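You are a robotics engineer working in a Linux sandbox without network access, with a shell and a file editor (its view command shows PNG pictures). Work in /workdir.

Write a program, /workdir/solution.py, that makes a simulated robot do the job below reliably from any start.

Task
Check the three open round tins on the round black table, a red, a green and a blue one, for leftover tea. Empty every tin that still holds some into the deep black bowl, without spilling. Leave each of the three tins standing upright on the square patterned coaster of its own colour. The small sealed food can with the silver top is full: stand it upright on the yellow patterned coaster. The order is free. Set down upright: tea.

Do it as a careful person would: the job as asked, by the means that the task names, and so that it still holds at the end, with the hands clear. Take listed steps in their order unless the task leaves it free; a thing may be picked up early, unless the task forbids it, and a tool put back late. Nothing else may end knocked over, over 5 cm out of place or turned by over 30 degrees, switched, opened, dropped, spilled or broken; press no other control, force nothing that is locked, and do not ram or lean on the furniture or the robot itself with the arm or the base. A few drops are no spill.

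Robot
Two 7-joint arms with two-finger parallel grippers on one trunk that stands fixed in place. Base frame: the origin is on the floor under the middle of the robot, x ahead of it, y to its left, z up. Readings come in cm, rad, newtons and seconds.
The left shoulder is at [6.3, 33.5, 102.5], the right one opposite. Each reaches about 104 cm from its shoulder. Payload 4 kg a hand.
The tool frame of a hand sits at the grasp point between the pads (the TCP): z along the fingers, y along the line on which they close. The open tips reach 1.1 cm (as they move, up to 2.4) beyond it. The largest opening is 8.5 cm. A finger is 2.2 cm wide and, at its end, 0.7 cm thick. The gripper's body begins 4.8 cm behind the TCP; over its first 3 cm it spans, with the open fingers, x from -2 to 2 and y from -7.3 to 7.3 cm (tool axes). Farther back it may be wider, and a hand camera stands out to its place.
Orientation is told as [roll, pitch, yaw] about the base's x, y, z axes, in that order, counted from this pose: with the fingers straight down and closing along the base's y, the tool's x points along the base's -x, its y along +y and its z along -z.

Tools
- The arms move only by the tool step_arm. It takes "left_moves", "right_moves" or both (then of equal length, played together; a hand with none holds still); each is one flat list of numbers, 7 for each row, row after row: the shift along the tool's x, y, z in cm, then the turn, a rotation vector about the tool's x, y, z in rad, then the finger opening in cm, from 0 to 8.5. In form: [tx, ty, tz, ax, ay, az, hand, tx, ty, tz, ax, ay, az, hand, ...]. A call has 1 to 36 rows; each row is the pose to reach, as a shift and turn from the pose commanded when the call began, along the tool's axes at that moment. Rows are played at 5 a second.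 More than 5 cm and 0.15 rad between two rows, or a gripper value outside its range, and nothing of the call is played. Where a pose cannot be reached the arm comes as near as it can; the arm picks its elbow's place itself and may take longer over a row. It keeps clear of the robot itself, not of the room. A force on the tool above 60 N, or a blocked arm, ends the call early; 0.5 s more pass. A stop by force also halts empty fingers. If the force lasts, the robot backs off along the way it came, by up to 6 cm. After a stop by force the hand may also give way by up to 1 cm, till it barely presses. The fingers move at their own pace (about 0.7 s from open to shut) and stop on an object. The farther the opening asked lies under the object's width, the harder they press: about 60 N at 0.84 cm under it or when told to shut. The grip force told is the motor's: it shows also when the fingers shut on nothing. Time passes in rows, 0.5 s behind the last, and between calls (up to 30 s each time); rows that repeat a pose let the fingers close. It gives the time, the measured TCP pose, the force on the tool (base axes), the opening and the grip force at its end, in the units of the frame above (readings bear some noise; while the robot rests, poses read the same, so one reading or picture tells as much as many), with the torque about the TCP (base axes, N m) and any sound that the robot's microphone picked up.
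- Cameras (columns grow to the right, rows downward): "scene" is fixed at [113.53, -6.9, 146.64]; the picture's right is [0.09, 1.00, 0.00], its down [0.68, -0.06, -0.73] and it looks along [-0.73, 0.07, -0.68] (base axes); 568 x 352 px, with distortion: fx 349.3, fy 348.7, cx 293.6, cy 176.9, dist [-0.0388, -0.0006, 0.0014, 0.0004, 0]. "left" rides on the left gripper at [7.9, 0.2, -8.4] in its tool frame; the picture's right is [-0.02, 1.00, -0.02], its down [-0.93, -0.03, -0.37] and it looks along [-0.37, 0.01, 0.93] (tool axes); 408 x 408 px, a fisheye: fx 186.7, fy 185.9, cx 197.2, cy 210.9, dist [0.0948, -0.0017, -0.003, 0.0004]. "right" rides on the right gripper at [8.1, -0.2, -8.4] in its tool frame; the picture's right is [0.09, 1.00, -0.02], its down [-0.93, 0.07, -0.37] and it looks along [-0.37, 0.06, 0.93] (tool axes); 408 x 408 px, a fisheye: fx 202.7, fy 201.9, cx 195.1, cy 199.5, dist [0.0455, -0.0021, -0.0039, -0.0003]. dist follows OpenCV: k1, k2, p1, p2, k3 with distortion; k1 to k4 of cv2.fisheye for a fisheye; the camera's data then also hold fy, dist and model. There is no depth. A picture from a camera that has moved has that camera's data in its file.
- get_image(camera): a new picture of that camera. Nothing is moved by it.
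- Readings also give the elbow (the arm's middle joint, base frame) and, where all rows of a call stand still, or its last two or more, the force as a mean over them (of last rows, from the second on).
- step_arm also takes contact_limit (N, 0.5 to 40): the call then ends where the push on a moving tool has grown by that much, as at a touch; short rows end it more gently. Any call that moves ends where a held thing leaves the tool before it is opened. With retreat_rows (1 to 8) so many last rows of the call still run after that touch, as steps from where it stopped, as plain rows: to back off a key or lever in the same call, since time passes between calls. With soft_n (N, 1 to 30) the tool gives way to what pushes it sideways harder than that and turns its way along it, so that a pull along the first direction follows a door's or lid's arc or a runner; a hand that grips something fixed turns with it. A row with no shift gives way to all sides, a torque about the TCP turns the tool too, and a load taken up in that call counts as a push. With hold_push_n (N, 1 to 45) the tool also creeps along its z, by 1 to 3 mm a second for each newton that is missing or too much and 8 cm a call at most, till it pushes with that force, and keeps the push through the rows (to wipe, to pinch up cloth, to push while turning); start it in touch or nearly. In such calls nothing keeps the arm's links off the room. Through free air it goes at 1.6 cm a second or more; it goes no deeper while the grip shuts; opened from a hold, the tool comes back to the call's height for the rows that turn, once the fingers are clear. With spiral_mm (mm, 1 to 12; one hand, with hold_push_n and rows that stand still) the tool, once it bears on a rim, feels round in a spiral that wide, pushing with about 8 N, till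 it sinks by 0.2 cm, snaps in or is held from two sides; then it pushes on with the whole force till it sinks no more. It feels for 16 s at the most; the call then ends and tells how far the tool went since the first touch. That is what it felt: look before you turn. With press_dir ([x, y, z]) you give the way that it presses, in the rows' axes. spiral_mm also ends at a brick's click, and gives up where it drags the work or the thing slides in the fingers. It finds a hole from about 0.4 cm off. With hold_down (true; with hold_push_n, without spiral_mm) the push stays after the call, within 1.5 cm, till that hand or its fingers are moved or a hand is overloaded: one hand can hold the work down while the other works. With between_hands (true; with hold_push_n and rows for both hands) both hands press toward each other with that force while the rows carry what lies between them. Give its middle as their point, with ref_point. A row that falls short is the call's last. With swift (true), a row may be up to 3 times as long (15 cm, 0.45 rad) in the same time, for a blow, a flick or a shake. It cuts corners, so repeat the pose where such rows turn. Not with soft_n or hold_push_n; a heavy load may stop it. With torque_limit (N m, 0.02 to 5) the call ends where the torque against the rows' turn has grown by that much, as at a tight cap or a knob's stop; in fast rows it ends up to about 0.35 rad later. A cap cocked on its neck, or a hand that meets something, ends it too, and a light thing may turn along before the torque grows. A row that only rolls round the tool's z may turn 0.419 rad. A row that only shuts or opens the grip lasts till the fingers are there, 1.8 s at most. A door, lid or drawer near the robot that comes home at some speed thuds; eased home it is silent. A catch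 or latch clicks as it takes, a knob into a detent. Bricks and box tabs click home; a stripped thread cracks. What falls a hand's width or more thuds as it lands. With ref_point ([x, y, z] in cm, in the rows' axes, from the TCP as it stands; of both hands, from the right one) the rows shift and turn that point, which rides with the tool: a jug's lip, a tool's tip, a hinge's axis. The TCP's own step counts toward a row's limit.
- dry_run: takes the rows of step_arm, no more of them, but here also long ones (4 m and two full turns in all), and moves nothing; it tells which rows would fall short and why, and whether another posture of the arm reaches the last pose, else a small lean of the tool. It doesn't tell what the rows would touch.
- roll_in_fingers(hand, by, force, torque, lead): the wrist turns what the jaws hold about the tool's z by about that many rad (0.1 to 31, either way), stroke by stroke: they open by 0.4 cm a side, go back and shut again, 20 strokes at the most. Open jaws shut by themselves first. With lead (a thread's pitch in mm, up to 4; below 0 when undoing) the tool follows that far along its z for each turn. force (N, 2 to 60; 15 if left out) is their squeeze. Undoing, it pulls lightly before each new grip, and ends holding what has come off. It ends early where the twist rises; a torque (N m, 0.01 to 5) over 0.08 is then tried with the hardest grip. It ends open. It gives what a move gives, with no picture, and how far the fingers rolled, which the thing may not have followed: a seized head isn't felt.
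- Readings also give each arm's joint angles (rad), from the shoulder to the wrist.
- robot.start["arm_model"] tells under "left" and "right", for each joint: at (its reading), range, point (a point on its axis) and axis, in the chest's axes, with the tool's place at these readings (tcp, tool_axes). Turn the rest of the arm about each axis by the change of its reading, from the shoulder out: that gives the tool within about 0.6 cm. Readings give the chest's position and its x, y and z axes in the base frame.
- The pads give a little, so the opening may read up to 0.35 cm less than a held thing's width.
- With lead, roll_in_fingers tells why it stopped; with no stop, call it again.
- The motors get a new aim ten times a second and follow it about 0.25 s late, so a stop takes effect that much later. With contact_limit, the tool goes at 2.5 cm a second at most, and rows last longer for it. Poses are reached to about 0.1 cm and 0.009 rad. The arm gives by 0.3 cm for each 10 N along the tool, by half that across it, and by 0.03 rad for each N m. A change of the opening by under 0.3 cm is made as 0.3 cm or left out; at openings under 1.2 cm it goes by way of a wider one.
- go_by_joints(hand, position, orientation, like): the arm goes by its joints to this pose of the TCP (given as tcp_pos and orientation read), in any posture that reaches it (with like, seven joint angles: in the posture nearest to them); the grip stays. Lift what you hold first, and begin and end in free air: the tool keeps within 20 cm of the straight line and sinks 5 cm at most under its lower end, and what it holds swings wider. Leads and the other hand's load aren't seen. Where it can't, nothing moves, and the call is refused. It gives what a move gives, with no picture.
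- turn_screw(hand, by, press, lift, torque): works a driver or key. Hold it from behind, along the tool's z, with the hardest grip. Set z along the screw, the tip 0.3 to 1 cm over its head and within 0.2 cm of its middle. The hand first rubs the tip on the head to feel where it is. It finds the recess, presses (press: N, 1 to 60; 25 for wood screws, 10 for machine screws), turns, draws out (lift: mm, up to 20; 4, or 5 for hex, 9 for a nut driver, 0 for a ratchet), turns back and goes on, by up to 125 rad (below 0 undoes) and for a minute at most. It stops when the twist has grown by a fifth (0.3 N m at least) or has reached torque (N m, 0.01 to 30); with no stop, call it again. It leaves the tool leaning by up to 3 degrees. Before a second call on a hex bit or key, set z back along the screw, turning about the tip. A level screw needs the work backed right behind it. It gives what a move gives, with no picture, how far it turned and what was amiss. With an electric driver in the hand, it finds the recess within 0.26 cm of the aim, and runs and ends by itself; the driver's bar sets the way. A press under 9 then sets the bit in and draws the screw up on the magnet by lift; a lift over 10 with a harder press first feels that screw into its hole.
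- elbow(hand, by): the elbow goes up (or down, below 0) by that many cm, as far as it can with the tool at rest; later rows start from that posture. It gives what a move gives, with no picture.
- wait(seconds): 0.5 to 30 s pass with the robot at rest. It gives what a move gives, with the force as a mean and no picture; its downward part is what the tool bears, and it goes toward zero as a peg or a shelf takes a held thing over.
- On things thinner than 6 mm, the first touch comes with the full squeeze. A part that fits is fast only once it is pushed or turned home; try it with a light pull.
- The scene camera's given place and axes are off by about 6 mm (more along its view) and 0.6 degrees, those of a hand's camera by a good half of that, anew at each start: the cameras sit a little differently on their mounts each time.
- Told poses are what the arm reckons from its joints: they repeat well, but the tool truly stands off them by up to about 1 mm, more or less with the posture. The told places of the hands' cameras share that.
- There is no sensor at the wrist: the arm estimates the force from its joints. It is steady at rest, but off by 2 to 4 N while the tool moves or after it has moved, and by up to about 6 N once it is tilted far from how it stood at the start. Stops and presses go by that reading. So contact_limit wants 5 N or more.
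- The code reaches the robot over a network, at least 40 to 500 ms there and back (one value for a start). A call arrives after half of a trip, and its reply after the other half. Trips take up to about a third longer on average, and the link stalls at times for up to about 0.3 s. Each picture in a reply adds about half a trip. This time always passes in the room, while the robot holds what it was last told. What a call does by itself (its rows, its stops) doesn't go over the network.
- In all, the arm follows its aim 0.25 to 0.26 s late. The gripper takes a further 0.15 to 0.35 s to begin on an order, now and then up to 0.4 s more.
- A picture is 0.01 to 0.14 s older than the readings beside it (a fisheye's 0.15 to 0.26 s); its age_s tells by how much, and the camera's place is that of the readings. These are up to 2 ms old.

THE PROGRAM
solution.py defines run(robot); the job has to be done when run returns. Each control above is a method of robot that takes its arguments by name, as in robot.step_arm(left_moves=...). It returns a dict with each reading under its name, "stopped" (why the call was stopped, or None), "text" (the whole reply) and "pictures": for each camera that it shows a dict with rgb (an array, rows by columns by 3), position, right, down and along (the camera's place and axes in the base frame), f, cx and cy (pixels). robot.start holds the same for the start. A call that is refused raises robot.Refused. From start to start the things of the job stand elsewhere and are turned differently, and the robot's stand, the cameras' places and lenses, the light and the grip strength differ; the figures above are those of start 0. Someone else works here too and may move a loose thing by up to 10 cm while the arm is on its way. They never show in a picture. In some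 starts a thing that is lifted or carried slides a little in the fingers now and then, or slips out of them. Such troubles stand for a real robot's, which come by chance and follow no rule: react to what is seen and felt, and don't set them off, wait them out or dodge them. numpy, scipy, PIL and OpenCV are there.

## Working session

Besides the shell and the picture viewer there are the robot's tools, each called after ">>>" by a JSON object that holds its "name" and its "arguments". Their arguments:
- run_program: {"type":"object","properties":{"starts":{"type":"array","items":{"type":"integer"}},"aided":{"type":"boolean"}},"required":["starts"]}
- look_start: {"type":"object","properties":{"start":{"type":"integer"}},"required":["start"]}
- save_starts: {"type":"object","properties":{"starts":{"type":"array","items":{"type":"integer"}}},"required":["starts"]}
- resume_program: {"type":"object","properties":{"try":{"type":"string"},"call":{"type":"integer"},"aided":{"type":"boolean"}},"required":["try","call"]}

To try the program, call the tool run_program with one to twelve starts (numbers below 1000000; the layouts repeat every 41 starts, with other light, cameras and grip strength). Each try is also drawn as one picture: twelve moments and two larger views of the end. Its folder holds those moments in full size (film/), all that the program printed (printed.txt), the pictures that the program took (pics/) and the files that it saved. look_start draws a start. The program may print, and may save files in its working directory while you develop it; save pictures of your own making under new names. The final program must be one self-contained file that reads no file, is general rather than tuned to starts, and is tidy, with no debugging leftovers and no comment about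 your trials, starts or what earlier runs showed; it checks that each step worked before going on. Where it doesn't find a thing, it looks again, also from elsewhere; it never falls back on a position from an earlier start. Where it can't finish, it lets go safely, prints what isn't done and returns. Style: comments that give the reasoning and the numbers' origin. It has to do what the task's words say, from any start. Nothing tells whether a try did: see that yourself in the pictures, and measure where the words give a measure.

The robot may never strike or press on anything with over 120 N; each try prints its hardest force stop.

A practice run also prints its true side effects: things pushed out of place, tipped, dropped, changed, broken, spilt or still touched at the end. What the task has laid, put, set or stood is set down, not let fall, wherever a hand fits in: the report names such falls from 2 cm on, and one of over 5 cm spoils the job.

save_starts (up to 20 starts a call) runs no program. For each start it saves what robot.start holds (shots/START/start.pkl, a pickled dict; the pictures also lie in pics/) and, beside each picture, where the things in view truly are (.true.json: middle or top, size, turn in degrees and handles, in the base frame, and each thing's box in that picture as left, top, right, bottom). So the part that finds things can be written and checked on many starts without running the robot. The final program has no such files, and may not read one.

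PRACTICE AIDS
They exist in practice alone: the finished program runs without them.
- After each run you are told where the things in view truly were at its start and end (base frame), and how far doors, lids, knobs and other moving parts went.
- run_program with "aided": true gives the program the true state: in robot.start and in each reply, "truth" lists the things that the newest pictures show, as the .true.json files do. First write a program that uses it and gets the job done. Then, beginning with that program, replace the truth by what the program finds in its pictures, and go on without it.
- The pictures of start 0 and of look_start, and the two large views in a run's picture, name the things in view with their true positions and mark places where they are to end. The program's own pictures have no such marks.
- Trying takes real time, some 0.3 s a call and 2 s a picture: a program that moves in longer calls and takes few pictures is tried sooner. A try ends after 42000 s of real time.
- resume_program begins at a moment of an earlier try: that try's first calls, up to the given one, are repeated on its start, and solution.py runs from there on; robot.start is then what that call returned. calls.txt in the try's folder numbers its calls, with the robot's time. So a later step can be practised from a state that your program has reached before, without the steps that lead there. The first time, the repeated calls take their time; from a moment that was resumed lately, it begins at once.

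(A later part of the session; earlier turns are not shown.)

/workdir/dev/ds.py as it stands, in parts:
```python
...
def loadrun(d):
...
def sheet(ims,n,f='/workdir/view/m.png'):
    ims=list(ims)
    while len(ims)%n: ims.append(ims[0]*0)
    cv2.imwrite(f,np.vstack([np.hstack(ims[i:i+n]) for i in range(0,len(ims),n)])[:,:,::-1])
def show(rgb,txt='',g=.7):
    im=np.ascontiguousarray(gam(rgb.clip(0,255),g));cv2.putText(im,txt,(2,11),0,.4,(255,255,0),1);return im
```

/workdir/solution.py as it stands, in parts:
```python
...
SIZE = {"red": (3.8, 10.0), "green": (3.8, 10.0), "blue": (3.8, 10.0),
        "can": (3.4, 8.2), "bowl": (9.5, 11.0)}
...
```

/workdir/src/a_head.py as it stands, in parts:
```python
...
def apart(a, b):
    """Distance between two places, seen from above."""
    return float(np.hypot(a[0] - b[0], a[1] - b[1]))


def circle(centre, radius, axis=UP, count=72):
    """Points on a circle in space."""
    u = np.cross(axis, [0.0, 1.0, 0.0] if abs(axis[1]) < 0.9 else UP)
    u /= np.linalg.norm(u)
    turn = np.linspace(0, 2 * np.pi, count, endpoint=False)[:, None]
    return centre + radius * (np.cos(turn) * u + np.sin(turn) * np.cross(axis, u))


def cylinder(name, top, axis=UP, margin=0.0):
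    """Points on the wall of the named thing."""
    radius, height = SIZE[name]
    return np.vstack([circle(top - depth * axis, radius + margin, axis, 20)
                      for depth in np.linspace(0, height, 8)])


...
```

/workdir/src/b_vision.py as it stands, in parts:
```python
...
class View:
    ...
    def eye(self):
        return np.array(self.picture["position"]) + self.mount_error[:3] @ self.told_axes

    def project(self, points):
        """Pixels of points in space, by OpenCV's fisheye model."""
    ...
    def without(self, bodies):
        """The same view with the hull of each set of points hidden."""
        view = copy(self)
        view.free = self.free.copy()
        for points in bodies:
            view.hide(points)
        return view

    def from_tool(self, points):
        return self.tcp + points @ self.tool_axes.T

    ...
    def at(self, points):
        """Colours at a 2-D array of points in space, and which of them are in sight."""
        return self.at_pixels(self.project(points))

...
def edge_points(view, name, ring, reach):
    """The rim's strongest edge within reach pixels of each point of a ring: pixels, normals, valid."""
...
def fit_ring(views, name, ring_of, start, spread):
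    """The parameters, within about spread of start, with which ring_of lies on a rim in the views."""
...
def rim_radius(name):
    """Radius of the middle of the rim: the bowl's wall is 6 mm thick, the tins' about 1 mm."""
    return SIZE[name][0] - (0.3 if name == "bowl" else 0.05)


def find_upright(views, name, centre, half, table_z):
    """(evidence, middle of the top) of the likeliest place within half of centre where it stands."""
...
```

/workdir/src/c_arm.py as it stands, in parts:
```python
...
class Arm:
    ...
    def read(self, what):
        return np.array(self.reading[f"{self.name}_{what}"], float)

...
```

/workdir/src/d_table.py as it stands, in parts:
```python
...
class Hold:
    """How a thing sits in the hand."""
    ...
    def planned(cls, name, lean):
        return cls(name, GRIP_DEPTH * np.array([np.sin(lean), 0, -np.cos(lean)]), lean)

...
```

```bash
cd /workdir && cat src/c_arm.py
```

```text
# ------------------------------------------------------------------------------- the arms
#
# A pose is [x, y, z, heading, lean]. The line on which the fingers close is always level; the
# fingers lean from straight down toward the heading, and the camera rides on that side.

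class Trouble(Exception):
    """A step did not work out."""


def tool_axes(pose):
    """The tool's x, y and z axes as columns, for one pose or an array of them."""
    ahead, lean = unit(pose[..., 3]), pose[..., 4, None]
    x = ahead * np.cos(lean) + UP * np.sin(lean)
    z = ahead * np.sin(lean) - UP * np.cos(lean)
    return np.stack([x, np.cross(z, x), z], -1)


def at_height(pose, z):
    return np.r_[pose[:2], z, pose[3:]]


def hand_outline():
    """Points of the open hand in the tool frame: by its data sheet and from side views of it."""
    half = [((-1.1, 1.1), (4.2, 5.2), (-2.4, 1.5)),         # finger
            ((-1.4, 1.4), (4.2, 6.8), (-4.8, -2.4)),        # knuckle
            ((-2.0, 2.0), (0.0, 7.3), (-8.3, -4.8)),        # linkage
            ((-3.8, 3.8), (0.0, 3.8), (-20.0, -8.3)),       # body
            ((-5.6, -3.8), (0.0, 1.6), (-11.5, -7.7)),      # box at the back
            ((6.8, 10.2), (0.0, 1.6), (-11.5, -8.2)),       # camera
            ((3.8, 7.6), (0.0, 4.7), (-16.5, -12.8))]       # housing behind the camera
    points = np.vstack([box_points(box, 1.6) for box in half])
    return np.vstack([points, points * [1, -1, 1]])


HAND = hand_outline()
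CAMERA_IN_TOOL = np.array([8.0, 0.0, -8.4])
ZERO_AXES = np.diag([-1.0, 1.0, -1.0])      # the tool's axes at orientation [0, 0, 0]
OPEN = 8.5
MOST_ROWS = 36


class Arm:
    """One arm: keeps track of its commanded pose and turns poses into rows of step_arm."""

    def __init__(self, robot, name):
        self.robot, self.name = robot, name
        self.inward = 1.0 if name == "right" else -1.0      # sign of headings toward the other arm
        self.reading = robot.start
        self.model = robot.start["arm_model"][name]
        joints = np.array(self.model["point"])
        self.shoulder = joints[1] + robot.start["chest position"]
        self.upper_arm = np.linalg.norm(joints[3] - joints[1])
        self.forearm = np.linalg.norm(joints[5] - joints[3])
        self.hand_length = np.linalg.norm(self.model["tcp"] - joints[5])
        # High over its own side, where neither the other arm nor the view of the table meets it.
        self.parking = np.r_[self.shoulder + [62, 4 * self.inward, 38], 4 * DEG * self.inward, 55 * DEG]
        self.left_bound = abs(self.shoulder[1]) + 4     # the robot's own width is known to be free
        self.mount_error = np.zeros(6)
        self.opening = OPEN
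        self.pose = None
        self._take_measured_pose()

    def read(self, what):
        return np.array(self.reading[f"{self.name}_{what}"], float)

    def _measured_axes(self):
        return Rotation.from_euler("xyz", self.read("orientation")).as_matrix() @ ZERO_AXES

    def _take_measured_pose(self):
        tcp, self.axes = self.read("tcp_pos"), self._measured_axes()
        heading = np.arctan2(self.axes[0, 1], -self.axes[1, 1])
        lean = np.arctan2(self.axes[2, 0], -self.axes[2, 2])
        # The last joint turns half a turn either way from where the camera faces away from the shoulder.
        outward = np.arctan2(*(tcp - self.shoulder)[1::-1])
        self.pose = np.r_[tcp, outward + (heading - outward + np.pi) % (2 * np.pi) - np.pi, lean]

    def posture(self, poses):
        """The joint angles that reach poses with the elbow up, as near as the links allow."""
        axes = tool_axes(poses)
        fingers = axes[..., 2]
        wrist = poses[..., :3] - self.hand_length * fingers - self.shoulder
        span, bearing = np.linalg.norm(wrist, axis=-1), np.arctan2(wrist[..., 1], wrist[..., 0])
        rise, out = np.arcsin(wrist[..., 2] / span), unit(bearing)
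        upper, fore = (np.arccos(((a * a + span * span - b * b) / (2 * a * span)).clip(-1, 1))
                       for a, b in ((self.upper_arm, self.forearm), (self.forearm, self.upper_arm)))
        slope = (rise - fore)[..., None]
        forearm = out * np.cos(slope) + UP * np.sin(slope)
        under = out * np.sin(slope) - UP * np.cos(slope)
        swing = np.arctan2((np.cross(out, UP) * fingers).sum(-1), (under * fingers).sum(-1))
        bend = np.arccos((forearm * fingers).sum(-1).clip(-1, 1))
        roll = np.arctan2((forearm * axes[..., 1]).sum(-1), (forearm * axes[..., 0]).sum(-1))
        return np.stack([self.inward * bearing, np.pi / 2 - rise - upper, 0 * span, upper + fore,
                         self.inward * swing, bend, self.inward * roll], -1)

    def strain(self, poses):
        """How awkward poses are: 0 is easy, and 1 is close to a joint's end or a singularity."""
        _, shoulder, _, elbow, swing, bend, roll = np.moveaxis(self.posture(poses), -1, 0)
        # (angle, where it starts to be awkward, where it ends)
        limits = [(shoulder, 0.3, 0.0), (elbow, 0.9, 0.4), (elbow, 2.1, 2.45), (bend, 1.7, 2.0),
                  (bend, 0.4, -0.1), (np.abs(swing), 1.3, 2.6), (np.abs(roll), 2.0, 2.8)]
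        return np.max([((angle - easy) / (end - easy)).clip(0) for angle, easy, end in limits], 0)

    def _links(self, angles):
        """TCP, tool axes, and the joints' points and axes at these joint angles."""
        turn, shift = np.eye(3), np.array(self.robot.start["chest position"])
        points, axes = [], []
        for point, axis, angle in zip(np.array(self.model["point"]), np.array(self.model["axis"]),
                                      angles - self.model["at"]):
            points.append(turn @ point + shift)
            axes.append(turn @ axis)
            step = cv2.Rodrigues(axis * angle)[0]
            turn, shift = turn @ step, shift + turn @ (point - step @ point)
        return (turn @ self.model["tcp"] + shift, turn @ np.transpose(self.model["tool_axes"]),
                np.array(points), np.array(axes))

    def _leftmost_joint(self, poses):
        """How far left elbow and wrist get along the poses, if the joints turn as little as they can."""
        angles, leftmost = self.read("joint angles"), -np.inf
        for pose in np.repeat(poses, 2, 0):
            tcp, tool, points, axes = self._links(angles)
            jacobian = np.vstack([np.cross(axes, tcp - points).T / 100, axes.T])
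            miss = np.r_[(pose[:3] - tcp) / 100, cv2.Rodrigues(tool_axes(pose) @ tool.T)[0].ravel()]
            angles = angles + jacobian.T @ np.linalg.solve(jacobian @ jacobian.T + 1e-4 * np.eye(6), miss)
            leftmost = max(leftmost, points[3:, 1].max())
        return leftmost

    def _rows(self, poses):
        shifts = (poses[:, :3] - self.pose[:3]) @ self.axes
        turns = Rotation.from_matrix(self.axes.T @ tool_axes(poses)).as_rotvec()
        rows = np.c_[shifts, turns, np.full(len(poses), self.opening)]
        return {f"{self.name}_moves": rows.ravel().tolist()}

    def _off_the_wall(self, poses):
        return self._leftmost_joint(poses) < max(self.left_bound, self._leftmost_joint(poses[:1]) + 0.1)

    def _in_reach(self, poses):
        some = np.linspace(len(poses) - 1, 0, min(len(poses), MOST_ROWS)).astype(int)[::-1]
        return "fall short" not in self.robot.dry_run(**self._rows(poses[some]))["text"]

    def _arrive(self, goal):
        """Note where a call that aimed at the goal has left the arm. Gives what went amiss, or None."""
        self.pose, self.axes = goal.copy(), tool_axes(goal)
        miss = np.linalg.norm(self.read("tcp_pos") - goal[:3])
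        twist = Rotation.from_matrix(self.axes.T @ self._measured_axes()).magnitude()
        if self.reading["stopped"] or miss > 0.4 or twist > 0.03:     # well beyond the usual miss
            self._take_measured_pose()
        return self.reading["stopped"] or ("the arm fell short" if miss > 1.5 or twist > 0.1 else None)

    def play(self, poses, **options):
        """Go through the poses, one to a row. Gives why the arm stopped early, or None."""
        for first in range(0, len(poses), MOST_ROWS):
            part = poses[first:first + MOST_ROWS]
            self.reading = self.robot.step_arm(**self._rows(part), **options)
            stopped = self._arrive(part[-1])
            if stopped:
                return stopped
        return None

    def line_to(self, goal, pace):
        """Rows to the goal that ease in and out, at up to pace cm (and 0.14 rad) a row."""
        change = goal - self.pose
        rows = max(np.linalg.norm(change[:3]) / pace, np.linalg.norm(change[3:]) / 0.14)
        steps = np.convolve(np.ones(int(rows) + 1), np.ones(4))
        return self.pose + np.outer(np.cumsum(steps) / steps.sum(), change)

    def follow(self, poses):
        """Go through free air; any stop is trouble."""
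        if not (self._off_the_wall(poses) and self._in_reach(poses)):
            # The elbow swings out as the hand turns: set it up, if need be on the way again.
            self.reading = self.robot.elbow(hand=self.name, by=20)
            if not self._off_the_wall(poses) and len(poses) > 3:
                for half in np.array_split(poses, 2):
                    self.follow(half)
                return
            if not (self._off_the_wall(poses) and self._in_reach(poses)):
                raise Trouble(f"the {self.name} arm can't reach {np.round(poses[-1, :3])}")
        stopped = self.play(poses)
        if stopped:
            raise Trouble(stopped)

    def move(self, goal, pace=4.5):
        if np.abs(goal - self.pose).max() > 0.01:
            self.follow(self.line_to(goal, pace))

    def travel(self, goal):
        """Take the empty hand from one high pose to another, and end with the elbow up.

        Rows would let the elbow drift from trip to trip, so this goes by the joints if it can.
        """
        if np.abs(goal - self.pose).max() < 0.01:
            return
        orientation = Rotation.from_matrix(tool_axes(goal) @ ZERO_AXES).as_euler("xyz")
        try:
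            self.reading = self.robot.go_by_joints(hand=self.name, position=goal[:3].tolist(),
                                                   orientation=orientation.tolist(),
                                                   like=self.posture(goal).tolist())
        except self.robot.Refused:
            self.move(goal)
            return
        stopped = self._arrive(goal)
        if stopped:
            raise Trouble(stopped)

    def set_opening(self, opening):
        self.opening = opening
        self.reading = self.robot.step_arm(**{f"{self.name}_moves": [0, 0, 0, 0, 0, 0, opening] * 2})

    def look(self):
        # A picture is up to 0.26 s old, so the arm has to have been at rest for that long.
        self.reading = self.robot.wait(seconds=0.5)
        return self.view(self.robot.get_image(camera=self.name))

    def view(self, reply):
        return View(reply["pictures"][self.name], self.mount_error,
                    self.read("tcp_pos"), self._measured_axes(), float(self.read("opening")))

    def vantage(self, target, z, heading, lean):
        """A pose at height z with the camera over the target, or as near as is easy to reach."""
        pose = np.r_[0, 0, z, heading, lean]
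        pose[:2] = target[:2] - (tool_axes(pose) @ CAMERA_IN_TOOL)[:2]
        moves = np.array(sorted(range(-40, 41), key=abs))
        poses = pose + np.outer(moves, np.r_[unit(self.bearing(pose)), 0, 0])
        return poses[np.maximum(self.strain(poses), 0.7).argmin()]

    def bearing(self, place):
        return np.arctan2(place[1] - self.shoulder[1], place[0] - self.shoulder[0])
```

```bash
cd /workdir && cat src/d_table.py src/e_job.py
```

```text
# ------------------------------------------------------------------------------- the table

class Table:
    """What is known of the table and of the things on it."""

    def __init__(self, views, ahead):
        """A first idea from the views: the table is as high as makes the coasters their true size."""
        def best_matches(z):
            return [c for view in views for c in coaster_candidates(view, ahead, 42, z)[:2]]

        self.z, matches = max(((z, best_matches(z)) for z in np.arange(60.0, 86.0, 2.5)),
                              key=lambda pair: sum(c[0] for c in pair[1]))
        if not matches:
            raise Trouble("no coaster in sight")
        self.middle, self.radius = find_table(views, np.mean([c[1] for c in matches], 0), self.z)
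        self.coasters = {}      # colour: middle of its upper face
        self.tops = {}          # name: middle of the thing's top

    def balanced(self, view):
        view.balance(level_grid(self.middle, 0.7 * self.radius, 1.0, self.z))
        return view

    def see_coasters(self, view):
        found = find_coasters(view, self.middle, self.radius + 3, self.z + COASTER_THICK)
        self.coasters.update(found)
        return found

    def calibrate(self, arms, views):
        """Find how the cameras truly sit on the hands, and the table's height.

        The told mounts are off by 3 mm or more, and a tin leaves only 4.5 mm to each finger. The
        right mounts are those with which all views agree on where the coasters' middles are.
        """
        sightings = [(view, list(HUE).index(colour), view.project(place))
                     for view in views for colour, place in self.see_coasters(view).items()]
        spread = np.tile([0.4, 0.4, 0.4, 0.007, 0.007, 0.007], len(arms))   # as the cameras are specified

        def misses(p):
            for arm, error in zip(arms, p[9:].reshape(-1, 6)):
                arm.mount_error[:] = error
            places = np.c_[p[1:9].reshape(4, 2), np.full(4, p[0] + COASTER_THICK)]
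            pixels = [view.project(places[k]) - pixel for view, k, pixel in sightings]
            return np.r_[np.ravel(pixels) / 0.4, p[9:] / spread]    # 0.4 px is the arm's own 1 mm

        start = np.r_[self.z, np.ravel([self.coasters.get(c, self.middle)[:2] for c in HUE]), 0 * spread]
        p = least_squares(misses, start, loss="soft_l1", x_scale="jac").x
        p = least_squares(misses, p, loss="cauchy", f_scale=3.0, x_scale="jac").x
        self.res = misses(p)
        self.z = p[0]
        for k, colour in enumerate(HUE):
            if colour in self.coasters:
                self.coasters[colour] = np.r_[p[1 + 2 * k:3 + 2 * k], self.z + COASTER_THICK]
        self.middle, self.radius = find_table(views, self.middle, self.z)

    def clearance(self, points, ignore):
        """Least distance from each set of points to the things, taken as solid cylinders."""
        # Furniture may stand beside the table on the left, up to a worktop's height above it.
        gaps = [np.hypot((self.middle[1] + self.radius + 2.5 - points[..., 1]).clip(0),
                         (points[..., 2] - self.z - 20).clip(0))]
        for name, top in self.tops.items():
            if name != ignore:
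                beside = np.linalg.norm(points[..., :2] - top[:2], axis=-1) - SIZE[name][0]
                gaps.append(np.hypot(beside.clip(0), (points[..., 2] - top[2]).clip(0)))
        return np.min(gaps, 0).min(-1)


# ------------------------------------------------------------------------------- planning

GRIP_DEPTH = 2.6        # TCP under the rim: the pads bear fully, and the rim stays clear of the palm
TURNS = np.arange(-110, 111, 10) * DEG      # headings to try, from the bearing of the thing
POUR_TILT = 110 * DEG   # a straight wall drains just past level


def in_space(poses, points):
    """Points given in the tool frame, for each of the poses."""
    return poses[..., None, :3] + points @ np.swapaxes(tool_axes(poses), -1, -2)


@dataclass
class Hold:
    """How a thing sits in the hand."""
    name: str
    top: np.ndarray     # middle of its top, in the tool frame
    lean: float         # the hand's lean at which it is upright

    @classmethod
    def planned(cls, name, lean):
        return cls(name, GRIP_DEPTH * np.array([np.sin(lean), 0, -np.cos(lean)]), lean)

    @property
    def axis(self):
        return np.array([np.sin(self.lean), 0, -np.cos(self.lean)])

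    def outline(self):
        radius, height = SIZE[self.name]
        return np.vstack([circle(self.top - depth * self.axis, radius, self.axis, 16)
                          for depth in np.linspace(0, height, 8)])

    def pose_for(self, top, heading):
        """The hand's pose that has the thing upright with its top here."""
        pose = np.r_[0, 0, 0, heading, self.lean]
        pose[:3] = top - tool_axes(pose) @ self.top
        return pose


def stance_costs(table, arm, hold, top):
    """Poses from all round for holding a thing that stands with its top here, and their costs."""
    poses = np.array([hold.pose_for(top, arm.bearing(top) + turn) for turn in TURNS])
    room = table.clearance(in_space(poses, HAND), hold.name)
    tight = ((3.0 - room) / 2.3).clip(0)        # 3 cm of room is plenty, 0.7 cm the least
    # The elbow swings out the way the wrist does, and on the left there may be a wall.
    wrist_y = poses[:, 1] - arm.hand_length * tool_axes(poses)[:, 1, 2]
    wide = ((wrist_y - table.middle[1] - table.radius + 4) / 10).clip(0)
    return poses, penalty(tight) + penalty(arm.strain(poses)) + penalty(wide)


def penalty(share):
    """Cost of using up this share of a margin: mild below 1, prohibitive beyond."""
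    return share ** 2 + 10.0 * (share > 1)


def carry_costs(table, arm, starts, ends):
    """Cost of carrying from each of the start poses to each of the end poses."""
    way = np.linspace(starts[:, None], ends[None], 7)
    way[..., 2] = table.z + 22
    return penalty(arm.strain(way).max(0)) + 0.02 * np.abs(way[-1] - way[0])[..., 3]


def tipping_poses(table, arm, hold, turn, tilts):
    """Poses that tip the held tin toward the camera's side, its lip 5 cm over the bowl's middle.

    Tipped that way the hand stays above the tea. The heading starts at turn from the arm's
    bearing and swings round, so that the wrist ends on the robot's side of the bowl, in reach.
    """
    bowl = table.tops["bowl"]
    lip = hold.top + SIZE[hold.name][0] * np.array([np.cos(hold.lean), 0, np.sin(hold.lean)])
    headings = np.interp(tilts, [0, 70 * DEG], [arm.bearing(bowl) + turn, arm.inward * 150 * DEG])
    poses = np.c_[np.zeros((len(tilts), 3)), headings, hold.lean - tilts]
    # The stream carries on a little, so the lip stays short of the middle.
    poses[:, :3] = bowl - 1.5 * unit(headings) + 5 * UP - tool_axes(poses) @ lip
    return poses


def tipping_costs(table, arm, hold):
    """Cost of the pour for each of TURNS."""
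    tilts = np.linspace(0, POUR_TILT, 12)
    paths = np.array([tipping_poses(table, arm, hold, turn, tilts) for turn in TURNS])
    return penalty(arm.strain(paths).max(-1)) + 0.02 * np.ptp(paths[..., 3], axis=-1)


def lowered(table, hold, poses):
    """The poses at the least heights that keep tin and hand 2 cm over the bowl's rim and all else."""
    points = in_space(poses, np.vstack([HAND, hold.outline()]))
    lifts = [np.where(np.linalg.norm(points[..., :2] - top[:2], axis=-1) < SIZE[name][0] + 1.5,
                      top[2] + 2.0 - points[..., 2], -np.inf).max(-1)
             for name, top in table.tops.items() if name != hold.name]
    return poses + np.outer(np.max(lifts, 0), [0, 0, 1, 0, 0])


def plan_grasp(table, arms, name, goal_top, pour):
    """(cost, arm, pose) of the best grasp for taking a thing to its goal, by way of the bowl or not."""
    plans = []
    for arm in arms:
        for lean in np.arange(20 if pour else 5, 41, 5) * DEG:
            hold = Hold.planned(name, lean)
            picks, costs = stance_costs(table, arm, hold, table.tops[name])
            puts, put_costs = stance_costs(table, arm, hold, goal_top)
            if pour:
                tipping = tipping_costs(table, arm, hold)
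                costs += tipping + (tipping + put_costs).min()
            else:
                costs += (carry_costs(table, arm, picks, puts) + put_costs).min(1)
            # With more lean the camera sees into the tin, and the lip gets lower over the bowl.
            costs += (0.3 if pour else 0.05) * ((lean - 35 * DEG) / (15 * DEG)) ** 2
            plans.append((costs.min(), arm, picks[costs.argmin()]))
    return min(plans, key=lambda plan: plan[0])


# ------------------------------------------------------------------------------- the job

class Job:
    def __init__(self, robot):
        self.robot = robot
        self.arms = [Arm(robot, "left"), Arm(robot, "right")]
        self.table = None

    def take_turn(self, arm):
        for other in self.arms:
            if other is not arm:
                other.travel(other.parking)

    def look(self, arm):
        return self.table.balanced(arm.look())

    def survey(self):
        views = [arm.view(self.robot.start) for arm in self.arms]
        table = self.table = Table(views, np.array([55.0, 0.0]))
        views = [table.balanced(view) for view in views]
        for arm in self.arms:
            self.take_turn(arm)
            out = arm.bearing(table.middle)
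            for turn, lean, height, aside in ((130, 0, 30, (0, 0)), (80, 25, 20, (6, -4)), (20, 30, 30, (8, 0)),
                                              (-30, 5, 20, (-4, 0)), (-75, 15, 28, (0, 4))):
                target = table.middle + aside[0] * unit(out) + aside[1] * unit(out + arm.inward * np.pi / 2)
                arm.travel(arm.vantage(target, table.z + height, out + arm.inward * turn * DEG, lean * DEG))
                views.append(self.look(arm))
        table.calibrate(self.arms, views)
        for arm in self.arms:
            arm.left_bound = max(arm.left_bound, table.middle[1] + table.radius + 15)
        for name in SIZE:
            table.tops[name] = find_upright(views[-4:], name, table.middle, table.radius, table.z)

    def handle(self, name):
        table = self.table
        pour = name in ("red", "green")
        goal = table.coasters[COASTER_OF[name]] + SIZE[name][1] * UP
        cost, arm, pose = plan_grasp(table, self.arms, name, goal, pour)
        print(name, round(cost, 2), arm.name, pose[3:] / DEG)
        hold = Hold.planned(name, pose[4])
        self.take_turn(arm)
        high = table.z + 22
        arm.travel(at_height(pose, high))
        for z, half in ((high, 14), (table.z + 15, 3)):
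            arm.move(at_height(pose, z))
            view = self.look(arm)
            table.tops[name] = find_upright([view], name, table.tops[name], half, table.z)
            self.check(name)
            pose = hold.pose_for(np.r_[table.tops[name][:2], table.z + SIZE[name][1]], pose[3])
        arm.move(at_height(pose, arm.pose[2]))
        print(arm.play(arm.line_to(pose, 1.0), contact_limit=8))
        arm.set_opening(0)
        self.look(arm)
        arm.move(at_height(pose, pose[2] + 1.5), 1.0)
        self.look(arm)
        arm.move(at_height(pose, high), 2.0)
        self.look(arm)
        puts, costs = stance_costs(table, arm, hold, goal)
        if pour:
            tilts = np.r_[np.arange(0, 70, 2), np.arange(70, 100, 1.5), np.arange(100, 111, 2.5)] * DEG
            path = lowered(table, hold, tipping_poses(table, arm, hold, pose[3] - arm.bearing(pose), tilts))
            arm.move(path[0], 2.0)
            self.look(arm)
            arm.follow(path)
            self.robot.wait(seconds=1.5)
            self.look(arm)
            turn = TURNS[(costs + tipping_costs(table, arm, hold)).argmin()]
            arm.follow(lowered(table, hold, tipping_poses(table, arm, hold, turn, np.r_[np.arange(110, 70, -5), np.arange(70, -1, -2)] * DEG)))
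            arm.move(at_height(arm.pose, high), 2.0)
            self.look(arm)
        put = puts[(costs + carry_costs(table, arm, arm.pose[None], puts)[0]).argmin()]
        arm.move(at_height(put, high) - 9 * np.r_[unit(put[3]), 0, 0], 2.5)
        print(table.see_coasters(self.look(arm)).keys())
        put = hold.pose_for(table.coasters[COASTER_OF[name]] + SIZE[name][1] * UP, put[3])
        arm.move(at_height(put, high), 2.5)
        arm.move(at_height(put, put[2] + 3), 2.0)
        self.look(arm)
        print(arm.play(arm.line_to(at_height(put, put[2] - 1), 0.2), contact_limit=6), arm.pose - put)
        arm.set_opening(OPEN)
        arm.move(at_height(arm.pose, high), 2.5)
        table.tops[name] = find_upright([self.look(arm)], name, put, 5, table.z)
        self.check(name)

    def check(self, name):
        pass


def run(robot):
    job = Job(robot)
    job.survey()
    for name in ("can", "blue", "green", "red"):
        try:
            job.handle(name)
        except Trouble as e:
            print("TROUBLE", e)
            for arm in job.arms:
                job.look(arm)
            robot.get_image(camera="scene")
            return
```

```bash
cd /workdir && cat dev/wrap.py dev/ds.py dev/t2.py dev/jl.py dev/t4.py; ls runs; nproc
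```

```text
# ---- development hooks
import pickle as _pk, sys as _sys
np.set_printoptions(precision=2, suppress=True, linewidth=200)
_NM = {'red': 'thyme tea caddy', 'green': 'green tea caddy', 'blue': 'black tea caddy', 'can': 'can of vegetables', 'bowl': 'deep bowl'}
_S = dict(truth=[], views=[], calls=[], job=None, name=None, t=0)
class _Rb:
    def __init__(s, r): s.r = r; s.start = r.start; s.Refused = r.Refused
    def __getattr__(s, n):
        def f(**k):
            o = getattr(s.r, n)(**k)
            if o.get('truth'): _S['truth'] = o['truth']
            if 'time_s' in o: _S['t'] = o['time_s']
            _S['calls'].append((n, {a: b for a, b in k.items() if 'moves' not in a}, {a: b for a, b in o.items() if a != 'pictures'}))
            ex = [l for l in o['text'].split('\n') if not l.startswith(('left', 'right', 'chest', 'time_s', 'taken', 'every row')) or 'short' in l]
            if ex and 'by as much as was asked' not in ''.join(ex) or len(ex) > 1: print('#', len(_S['calls']), _S['t'], n, ex)
            return o
        return f
def _tr(name):
    t = [t for t in _S['truth'] if t['name'] == _NM.get(name)]
    return t[0] if t else None
_view = Arm.view
def _v(self, reply):
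    v = _view(self, reply)
    f = _sys._getframe(1); st = []
    while f and len(st) < 6: st.append(f.f_code.co_name); f = f.f_back
    t = _tr(_S['name'])
    _S['views'].append(dict(pic=v.picture, hand=self.name, tcp=v.tcp, axes=v.tool_axes, opening=float(self.read('opening')), cmd=self.opening, truth=reply.get('truth'), stack=st, name=_S['name'], call=len(_S['calls']), pose=self.pose.copy()))
    if t and self.opening < 8:
        print('#  held', len(_S['calls']), _S['t'], (t['centre'] - v.tcp) @ v.tool_axes, 'tilt', t['tilt'], 'z', round(v.tcp[2], 1), 'open', self.read('opening'), self.read('grasp_force'))
    return v
Arm.view = _v
_h = Job.handle
def _hh(self, name, *a):
    _S['name'] = name
    return _h(self, name, *a)
Job.handle = _hh
_fu = find_upright
def find_upright(views, name, *a):
    r = _fu(views, name, *a); t = _tr(name)
    if t and (name == _S['name'] or r is None or apart(r, t['centre']) > .5): print('#  find', len(_S['calls']), name, None if r is None else r - np.r_[t['centre'][:2], t['foot_top_z'][1]])
    return r
_cal = Table.calibrate
def _c(self, arms, views):
    r = _cal(self, arms, views)
    _S['cal'] = dict(z=self.z, middle=self.middle, radius=self.radius, err={a.name: a.mount_error.copy() for a in arms})
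    print('#  cal z', round(self.z, 2), (_tr('bowl') or {}).get('foot_top_z'), self.middle, self.radius, [a.mount_error * [1, 1, 1, 57, 57, 57] for a in arms])
    return r
Table.calibrate = _c
_run = run
def run(robot):
    try: _run(_Rb(robot))
    finally:
        C = [c[2] for c in _S['calls'] if 'left_elbow' in c[2]]
        if C and 'cal' in _S: print('#  left elbow max rel', round(max(c['left_elbow'][1] for c in C) - _S['cal']['middle'][1], 1), 'views', len(_S['views']))
        for v in _S['views']:
            v['pic'] = dict(v['pic']); v['png'] = cv2.imencode('.png', v['pic'].pop('rgb'))[1]
        _pk.dump({k: _S.get(k) for k in ('views', 'calls', 'cal')}, open('log.pkl', 'wb'))
import sys,time,types,glob; sys.path.insert(0,'/workdir/dev')
from geo import *
exec(''.join(open(f).read() for f in sorted(glob.glob('/workdir/src/[a-z]_*.py'))))
np.set_printoptions(precision=2,suppress=True,linewidth=200)
NM = {'red': 'thyme tea caddy', 'green': 'green tea caddy', 'blue': 'black tea caddy', 'can': 'can of vegetables', 'bowl': 'deep bowl'}
def loadrun(d):
    L=pickle.load(open(d+'/log.pkl','rb'));c=L['cal']
    tb=Table.__new__(Table);tb.z,tb.middle,tb.radius=c['z'],c['middle'],c['radius'];tb.coasters={};tb.tops={}
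    vs=[]
    for r in L['views']:
        p=dict(r['pic'],rgb=cv2.imdecode(r['png'],1))
        v=tb.balanced(View(p,c['err'][r['hand']],r['tcp'],r['axes'],r['opening']));v.r=r
        v.T={n:t for n in NM for t in (r['truth'] or []) if t['name']==NM[n]}
        v.top={n:np.r_[t['centre'][:2],t['foot_top_z'][1]] for n,t in v.T.items()}
        vs.append(v)
    return tb,vs,L
def sheet(ims,n,f='/workdir/view/m.png'):
    ims=list(ims)
    while len(ims)%n: ims.append(ims[0]*0)
    cv2.imwrite(f,np.vstack([np.hstack(ims[i:i+n]) for i in range(0,len(ims),n)])[:,:,::-1])
def show(rgb,txt='',g=.7):
    im=np.ascontiguousarray(gam(rgb.clip(0,255),g));cv2.putText(im,txt,(2,11),0,.4,(255,255,0),1);return im
import sys,time,types; sys.path.insert(0,'/workdir/dev')
from geo import *
exec(''.join(open(f'/workdir/src/{n}.py').read() for n in('a_head','b_vision','c_arm','d_table')))
np.set_printoptions(precision=2,suppress=True,linewidth=200)
NM=['red','bowl','c_red','green','c_green','blue','c_blue','can','c_yellow']
for s in range(0,20):
    d=load(s);T=dict(zip(NM,truth(s)));z=T['bowl']['foot_top_z'][0]
    rb=types.SimpleNamespace(start=d);arms=[Arm(rb,h) for h in('left','right')]
    tb=Table.__new__(Table);tb.z=z;tb.radius=28
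    tb.middle=(np.array(T['red']['centre'])+T['green']['centre'])/2+[0,15,0]
    tb.tops={n:np.r_[T[n]['centre'][:2],T[n]['foot_top_z'][1]] for n in SIZE}
    o=f'{s:2d} ';t0=time.time()
    for n in ('can','blue','green','red'):
        g=np.r_[T['c_'+COASTER_OF[n]]['centre'][:2],z+.5+SIZE[n][1]]
        c,a,p=plan_grasp(tb,arms,n,g,n in('red','green'))
        o+=f'| {n} {c:5.2f} {a.name[0]} h{p[3]/DEG:4.0f} l{p[4]/DEG:3.0f} '
        tb.tops[n]=g
    print(o,round(time.time()-t0,1))
import pickle,sys
L=pickle.load(open(sys.argv[1]+'/log.pkl','rb'));a,b=int(sys.argv[2]),int(sys.argv[3])
last={}
for i,(n,k,o) in enumerate(L['calls']):
    for h in ('left','right'):
        if h+'_tcp_pos' in o:
            q=o[h+'_joint angles']
            if a<=i+1<=b and max(abs(x-y) for x,y in zip(q,last.get(h,[9]*7)))>.01: print(i+1,n[:4],h[0],o['time_s'],o[h+'_tcp_pos'],[round(x,2) for x in q],[round(x) for x in o[h+'_elbow']],o[h+'_force'],o[h+'_opening'])
            last[h]=q
exec(open('/workdir/dev/ds.py').read())
R=[];pk=peaks
for d in sys.argv[1:]:
    tb,vs,L=loadrun(d)
    for k,v0 in enumerate(vs):
        held=v0.r['name'] if v0.r['cmd']<8 else None
        if v0.tcp[2]<tb.z+11 or v0.r['pose'][4]<-.4: continue
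        v=v0
        if held: h=Hold.planned(held,v.r['pose'][4]);v=v0.without([v0.from_tool(cylinder(held,h.top,h.axis,.5))])
        for name,top in v0.top.items():
            if name==held: continue
            vis=v.at(circle(top,rim_radius(name))[None])[1].mean()
            peaks=pk
            e,p=find_upright([v],name,top,12,tb.z)
            def peaks(score,least,sp,most):
                n=len(score)/2; return [i for i in pk(score,least,sp,most) if np.hypot(i[0]-n,i[1]-n)>sp*1.2]
            e2,p2=find_upright([v],name,top,12,tb.z)
            if apart(p2,top)<1.5 or apart(p2,tb.middle)>27: e2=0
            R.append((name,d,k,vis,apart(v.eye,top)/(v.eye[2]-top[2]),e,apart(p,top),e2,v.eye[2]-top[2]))
for n in SIZE:
    Q=[r for r in R if r[0]==n];A=np.array([r[3:] for r in Q]);g=(A[:,0]>.6)&(A[:,1]<1.2);o=g&(A[:,1]<.5)&(A[:,5]<26)
    print(n,len(A),g.sum(),'true',np.percentile(A[g,2],[0,5,50]),'err',np.percentile(A[g,3],[50,95,100]),'over',o.sum(),np.percentile(A[o,2],[0,5,50]),np.percentile(A[o,3],[50,95,100]),'false',np.percentile(A[:,4],[50,95,99,100]))
    print('    ',[(Q[i][1][-7:],Q[i][2]) for i in np.argsort(A[:,2]+9*~g)[:3]],[(Q[i][1][-7:],Q[i][2]) for i in np.argsort(-A[:,4])[:3]])
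002_start12
003_start0
003_start2
004_start2
005_start10
005_start11
005_start16
005_start17
005_start18
005_start3
005_start5
005_start9
2
```

```bash
cd /workdir && cat > dev/s1.py <<'E'
exec(open('/workdir/dev/ds.py').read())
tb,vs,L=loadrun(sys.argv[1])
idx=[int(x) for x in sys.argv[2].split(',')] if ',' in sys.argv[2] else list(range(*[int(x) for x in sys.argv[2].split(':')]))
idx=[i for i in idx if i<len(vs)]
sheet([show(vs[i].rgb,f"{i} c{vs[i].r['call']} {vs[i].r['name']} {' '.join(vs[i].r['stack'][1:4])}") for i in idx],4)
E
python3 dev/s1.py runs/005_start3 28:40; ls runs/005_start3; cat dev/geo.py
```

```text
calls.txt
film
film.png
log.pkl
pics
printed.txt
solution.py
import numpy as np, cv2, pickle, json
from scipy.spatial.transform import Rotation as Rot
def load(s): return pickle.load(open(f'/workdir/shots/{s}/start.pkl','rb'))
def truth(s): return json.load(open(f'/workdir/shots/{s}/pics/000_scene.true.json'))['things']
def proj(c,P):
    P=np.asarray(P,float); R=np.array([c['right'],c['down'],c['along']])
    q=(P-np.array(c['position']))@R.T
    d=c['dist']
    if c['model']=='fisheye':
        r=np.hypot(q[...,0],q[...,1])+1e-9; t=np.arctan2(r,q[...,2]); t2=t*t
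        td=t*(1+t2*(d[0]+t2*(d[1]+t2*(d[2]+t2*d[3]))))
        x=q[...,0]*td/r;y=q[...,1]*td/r
    else:
        a=q[...,0]/q[...,2];b=q[...,1]/q[...,2];r2=a*a+b*b
        k=1+r2*(d[0]+r2*(d[1]+r2*d[4]))
        x=a*k+2*d[2]*a*b+d[3]*(r2+2*a*a);y=b*k+d[2]*(r2+2*b*b)+2*d[3]*a*b
    return np.stack([c['cx']+c['f']*x,c['cy']+c['fy']*y],-1)
def toolR(o): return Rot.from_euler('xyz',o).as_matrix()@np.diag([-1.,1,-1])
def gam(im,g=0.6): return (255*(im/255.)**g).astype(np.uint8)
def pic(f):
    c=json.load(open(f+'.json')); c['rgb']=cv2.imread(f+'.png')[:,:,::-1].copy(); return c
def ortho(c,x0,y0,z,half,step,yaw=0):
    a=np.arange(-half,half+1e-6,step); U,V=np.meshgrid(a,a)
    P=np.stack([x0+U*np.cos(yaw)-V*np.sin(yaw),y0+U*np.sin(yaw)+V*np.cos(yaw),z+0*U],-1)
    uv=proj(c,P).astype(np.float32)
    return cv2.remap(c['rgb'],uv[...,0],uv[...,1],cv2.INTER_CUBIC)
def ray(c,u,v):
    K=np.array([[c['f'],0,c['cx']],[0,c['fy'],c['cy']],[0,0,1.]]);p=np.array([[[u,v]]],float)
    n=(cv2.fisheye.undistortPoints(p,K,np.array(c['dist'])) if c['model']=='fisheye' else cv2.undistortPoints(p,K,np.array(c['dist'])))[0,0]
    return n[0]*np.array(c['right'])+n[1]*np.array(c['down'])+np.array(c['along'])
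def atz(c,u,v,z):
    r=ray(c,u,v);p=np.array(c['position']);return p+r*(z-p[2])/r[2]
```

View /workdir/view/m.png

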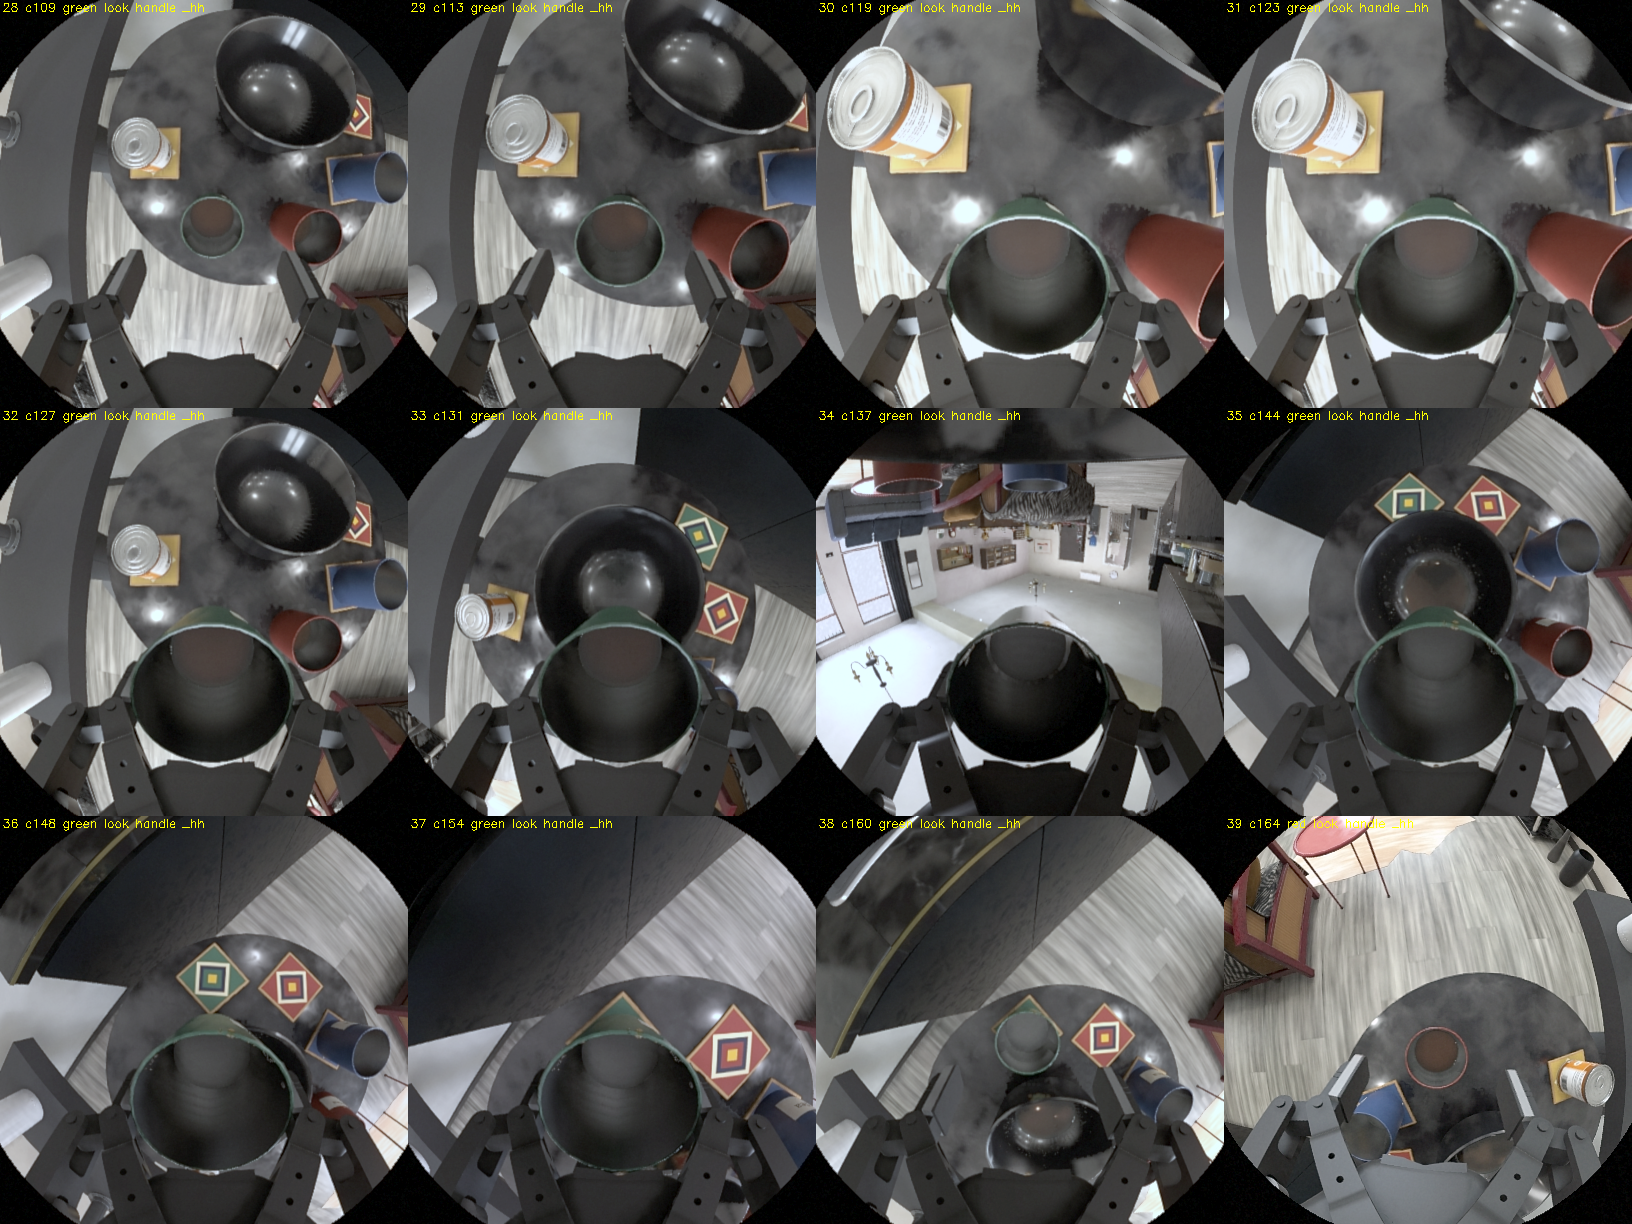

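```bash
cd /workdir && cat > dev/t5.py <<'E'
exec(open('/workdir/dev/ds.py').read())
R=[];pk=peaks
for d in sys.argv[1:]:
    tb,vs,L=loadrun(d)
    for k,v0 in enumerate(vs):
        held=v0.r['name'] if v0.r['cmd']<8 else None
        if v0.tcp[2]<tb.z+11 or v0.r['pose'][4]<-.4 or held: continue
        v=v0
        for name,top in v0.top.items():
            if name==held or name not in('red','can','bowl'): continue
            def peaks(score,least,sp,most):
                n=len(score)/2; return [i for i in pk(score,least,sp,most) if np.hypot(i[0]-n,i[1]-n)>sp*1.2]
            e2,p2=find_upright([v],name,top,12,tb.z)
            if apart(p2,top)<1.5 or apart(p2,tb.middle)>27: e2=0
            if e2>.4:
                im=show(v.rgb)
                px=v.project(circle(p2,rim_radius(name),count=16))
                for q in px: cv2.circle(im,tuple(q.round().astype(int)),1,(0,255,255),-1)
                c=px.mean(0);im=cv2.resize(cv2.getRectSubPix(im,(130,130),tuple(c)),None,fx=2,fy=2)
                cv2.putText(im,f'{name} {d[-7:]} {k} {e2:.2f}',(2,11),0,.4,(255,255,0),1)
                R.append((e2,im))
R.sort(key=lambda r:-r[0]);print(len(R));sheet([r[1] for r in R[:18]],6)
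E
time python3 dev/t5.py runs/005_* runs/004_start2
```

```text
250
real	0m38.579s
user	0m38.596s
sys	0m0.172s
```

View /workdir/view/m.png

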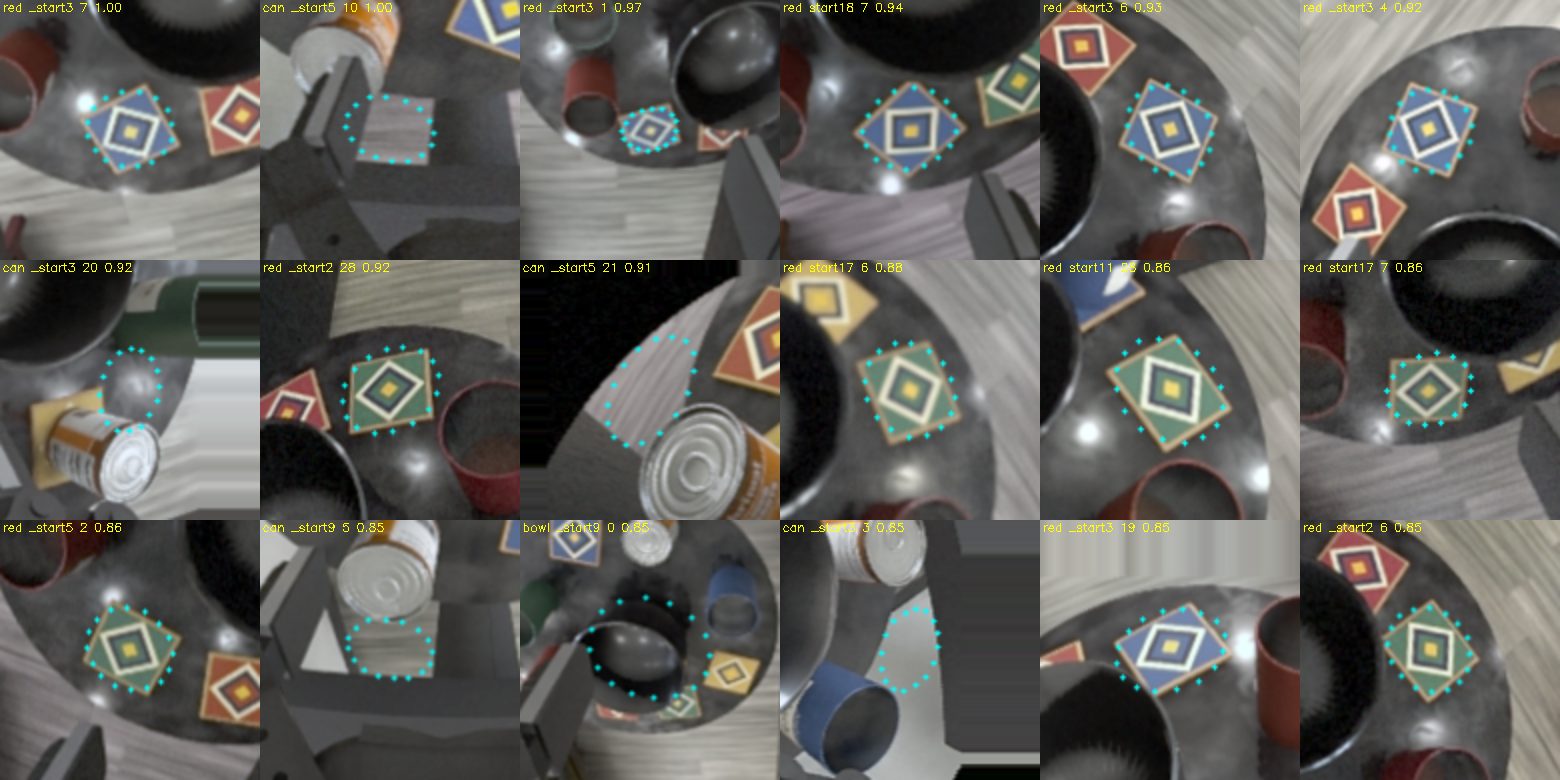

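```bash
cd /workdir && cat > dev/t6.py <<'E'
exec(open('/workdir/dev/ds.py').read())
R=[];pk=peaks
def rnd(v,name,top):
    r=rim_radius(name)
    p=fit_ring([v],name,lambda p: circle(p[:3],p[3]),[*top,r],np.array([1,1,.3,.02*r]))
    ring=circle(p[:3],p[3])
    px,n,seen=edge_points(v,name,ring,3)
    off=np.abs(((v.project(ring)-px)*n).sum(1))[seen]
    return [(off<t).mean() if len(off) else 0 for t in (.5,.8,1.2)]
for d in sys.argv[1:]:
    tb,vs,L=loadrun(d)
    for k,v0 in enumerate(vs):
        held=v0.r['name'] if v0.r['cmd']<8 else None
        if v0.tcp[2]<tb.z+11 or v0.r['pose'][4]<-.4: continue
        v=v0
        if held: h=Hold.planned(held,v.r['pose'][4]);v=v0.without([v0.from_tool(cylinder(held,h.top,h.axis,.5))])
        for name,top in v0.top.items():
            if name==held: continue
            vis=v.at(circle(top,rim_radius(name))[None])[1].mean()
            peaks=pk
            e,p=find_upright([v],name,top,12,tb.z)
            def peaks(score,least,sp,most):
                n=len(score)/2; return [i for i in pk(score,least,sp,most) if np.hypot(i[0]-n,i[1]-n)>sp*1.2]
            e2,p2=find_upright([v],name,top,12,tb.z)
            if apart(p2,top)<1.5 or apart(p2,tb.middle)>27: e2=0
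            R.append((name,d,k,vis,apart(v.eye,top)/(v.eye[2]-top[2]),e,apart(p,top),e2,v.eye[2]-top[2],*rnd(v,name,p),*(rnd(v,name,p2) if e2 else [0,0,0])))
pickle.dump(R,open('/tmp/R.pkl','wb'))
for n in SIZE:
    Q=[r for r in R if r[0]==n];A=np.array([r[3:] for r in Q]);g=(A[:,0]>.6)&(A[:,1]<1.2);o=g&(A[:,1]<.5)&(A[:,5]<26)
    for j in range(3):
        print(n,j,'true',np.percentile((A[:,2]*A[:,6+j])[g],[0,5,50]),'over',np.percentile((A[:,2]*A[:,6+j])[o],[0,5,50]),'false',np.percentile(A[:,4]*A[:,9+j],[50,95,99,100]))
E
time python3 dev/t6.py runs/005_* runs/004_start2
```

```text
red 0 true [0.17 0.4  0.93] over [0.51 0.52 0.61] false [0.12 0.25 0.35 0.41]
red 1 true [0.21 0.48 0.96] over [0.64 0.65 0.74] false [0.16 0.31 0.39 0.54]
red 2 true [0.27 0.56 0.96] over [0.71 0.72 0.82] false [0.19 0.38 0.44 0.61]
green 0 true [0.18 0.48 0.76] over [0.53 0.53 0.67] false [0.   0.1  0.16 0.35]
green 1 true [0.21 0.54 0.82] over [0.57 0.64 0.75] false [0.   0.12 0.19 0.35]
green 2 true [0.25 0.57 0.86] over [0.57 0.67 0.83] false [0.   0.14 0.22 0.37]
blue 0 true [0.45 0.61 0.82] over [0.47 0.48 0.68] false [0.   0.15 0.21 0.29]
blue 1 true [0.6  0.72 0.89] over [0.6  0.62 0.76] false [0.   0.18 0.23 0.33]
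blue 2 true [0.64 0.75 0.93] over [0.67 0.74 0.81] false [0.   0.19 0.25 0.34]
can 0 true [0.32 0.4  0.69] over [0.6  0.61 0.79] false [0.09 0.27 0.31 0.4 ]
can 1 true [0.4  0.52 0.76] over [0.62 0.65 0.81] false [0.12 0.34 0.37 0.47]
can 2 true [0.45 0.57 0.8 ] over [0.65 0.67 0.83] false [0.14 0.39 0.46 0.55]
bowl 0 true [0.22 0.3  0.47] over [0.23 0.3  0.44] false [0.08 0.15 0.23 0.32]
bowl 1 true [0.26 0.4  0.57] over [0.28 0.39 0.54] false [0.1  0.19 0.27 0.38]
bowl 2 true [0.29 0.46 0.61] over [0.29 0.44 0.59] false [0.12 0.22 0.33 0.42]
real	2m3.659s
user	2m3.547s
sys	0m0.296s
```

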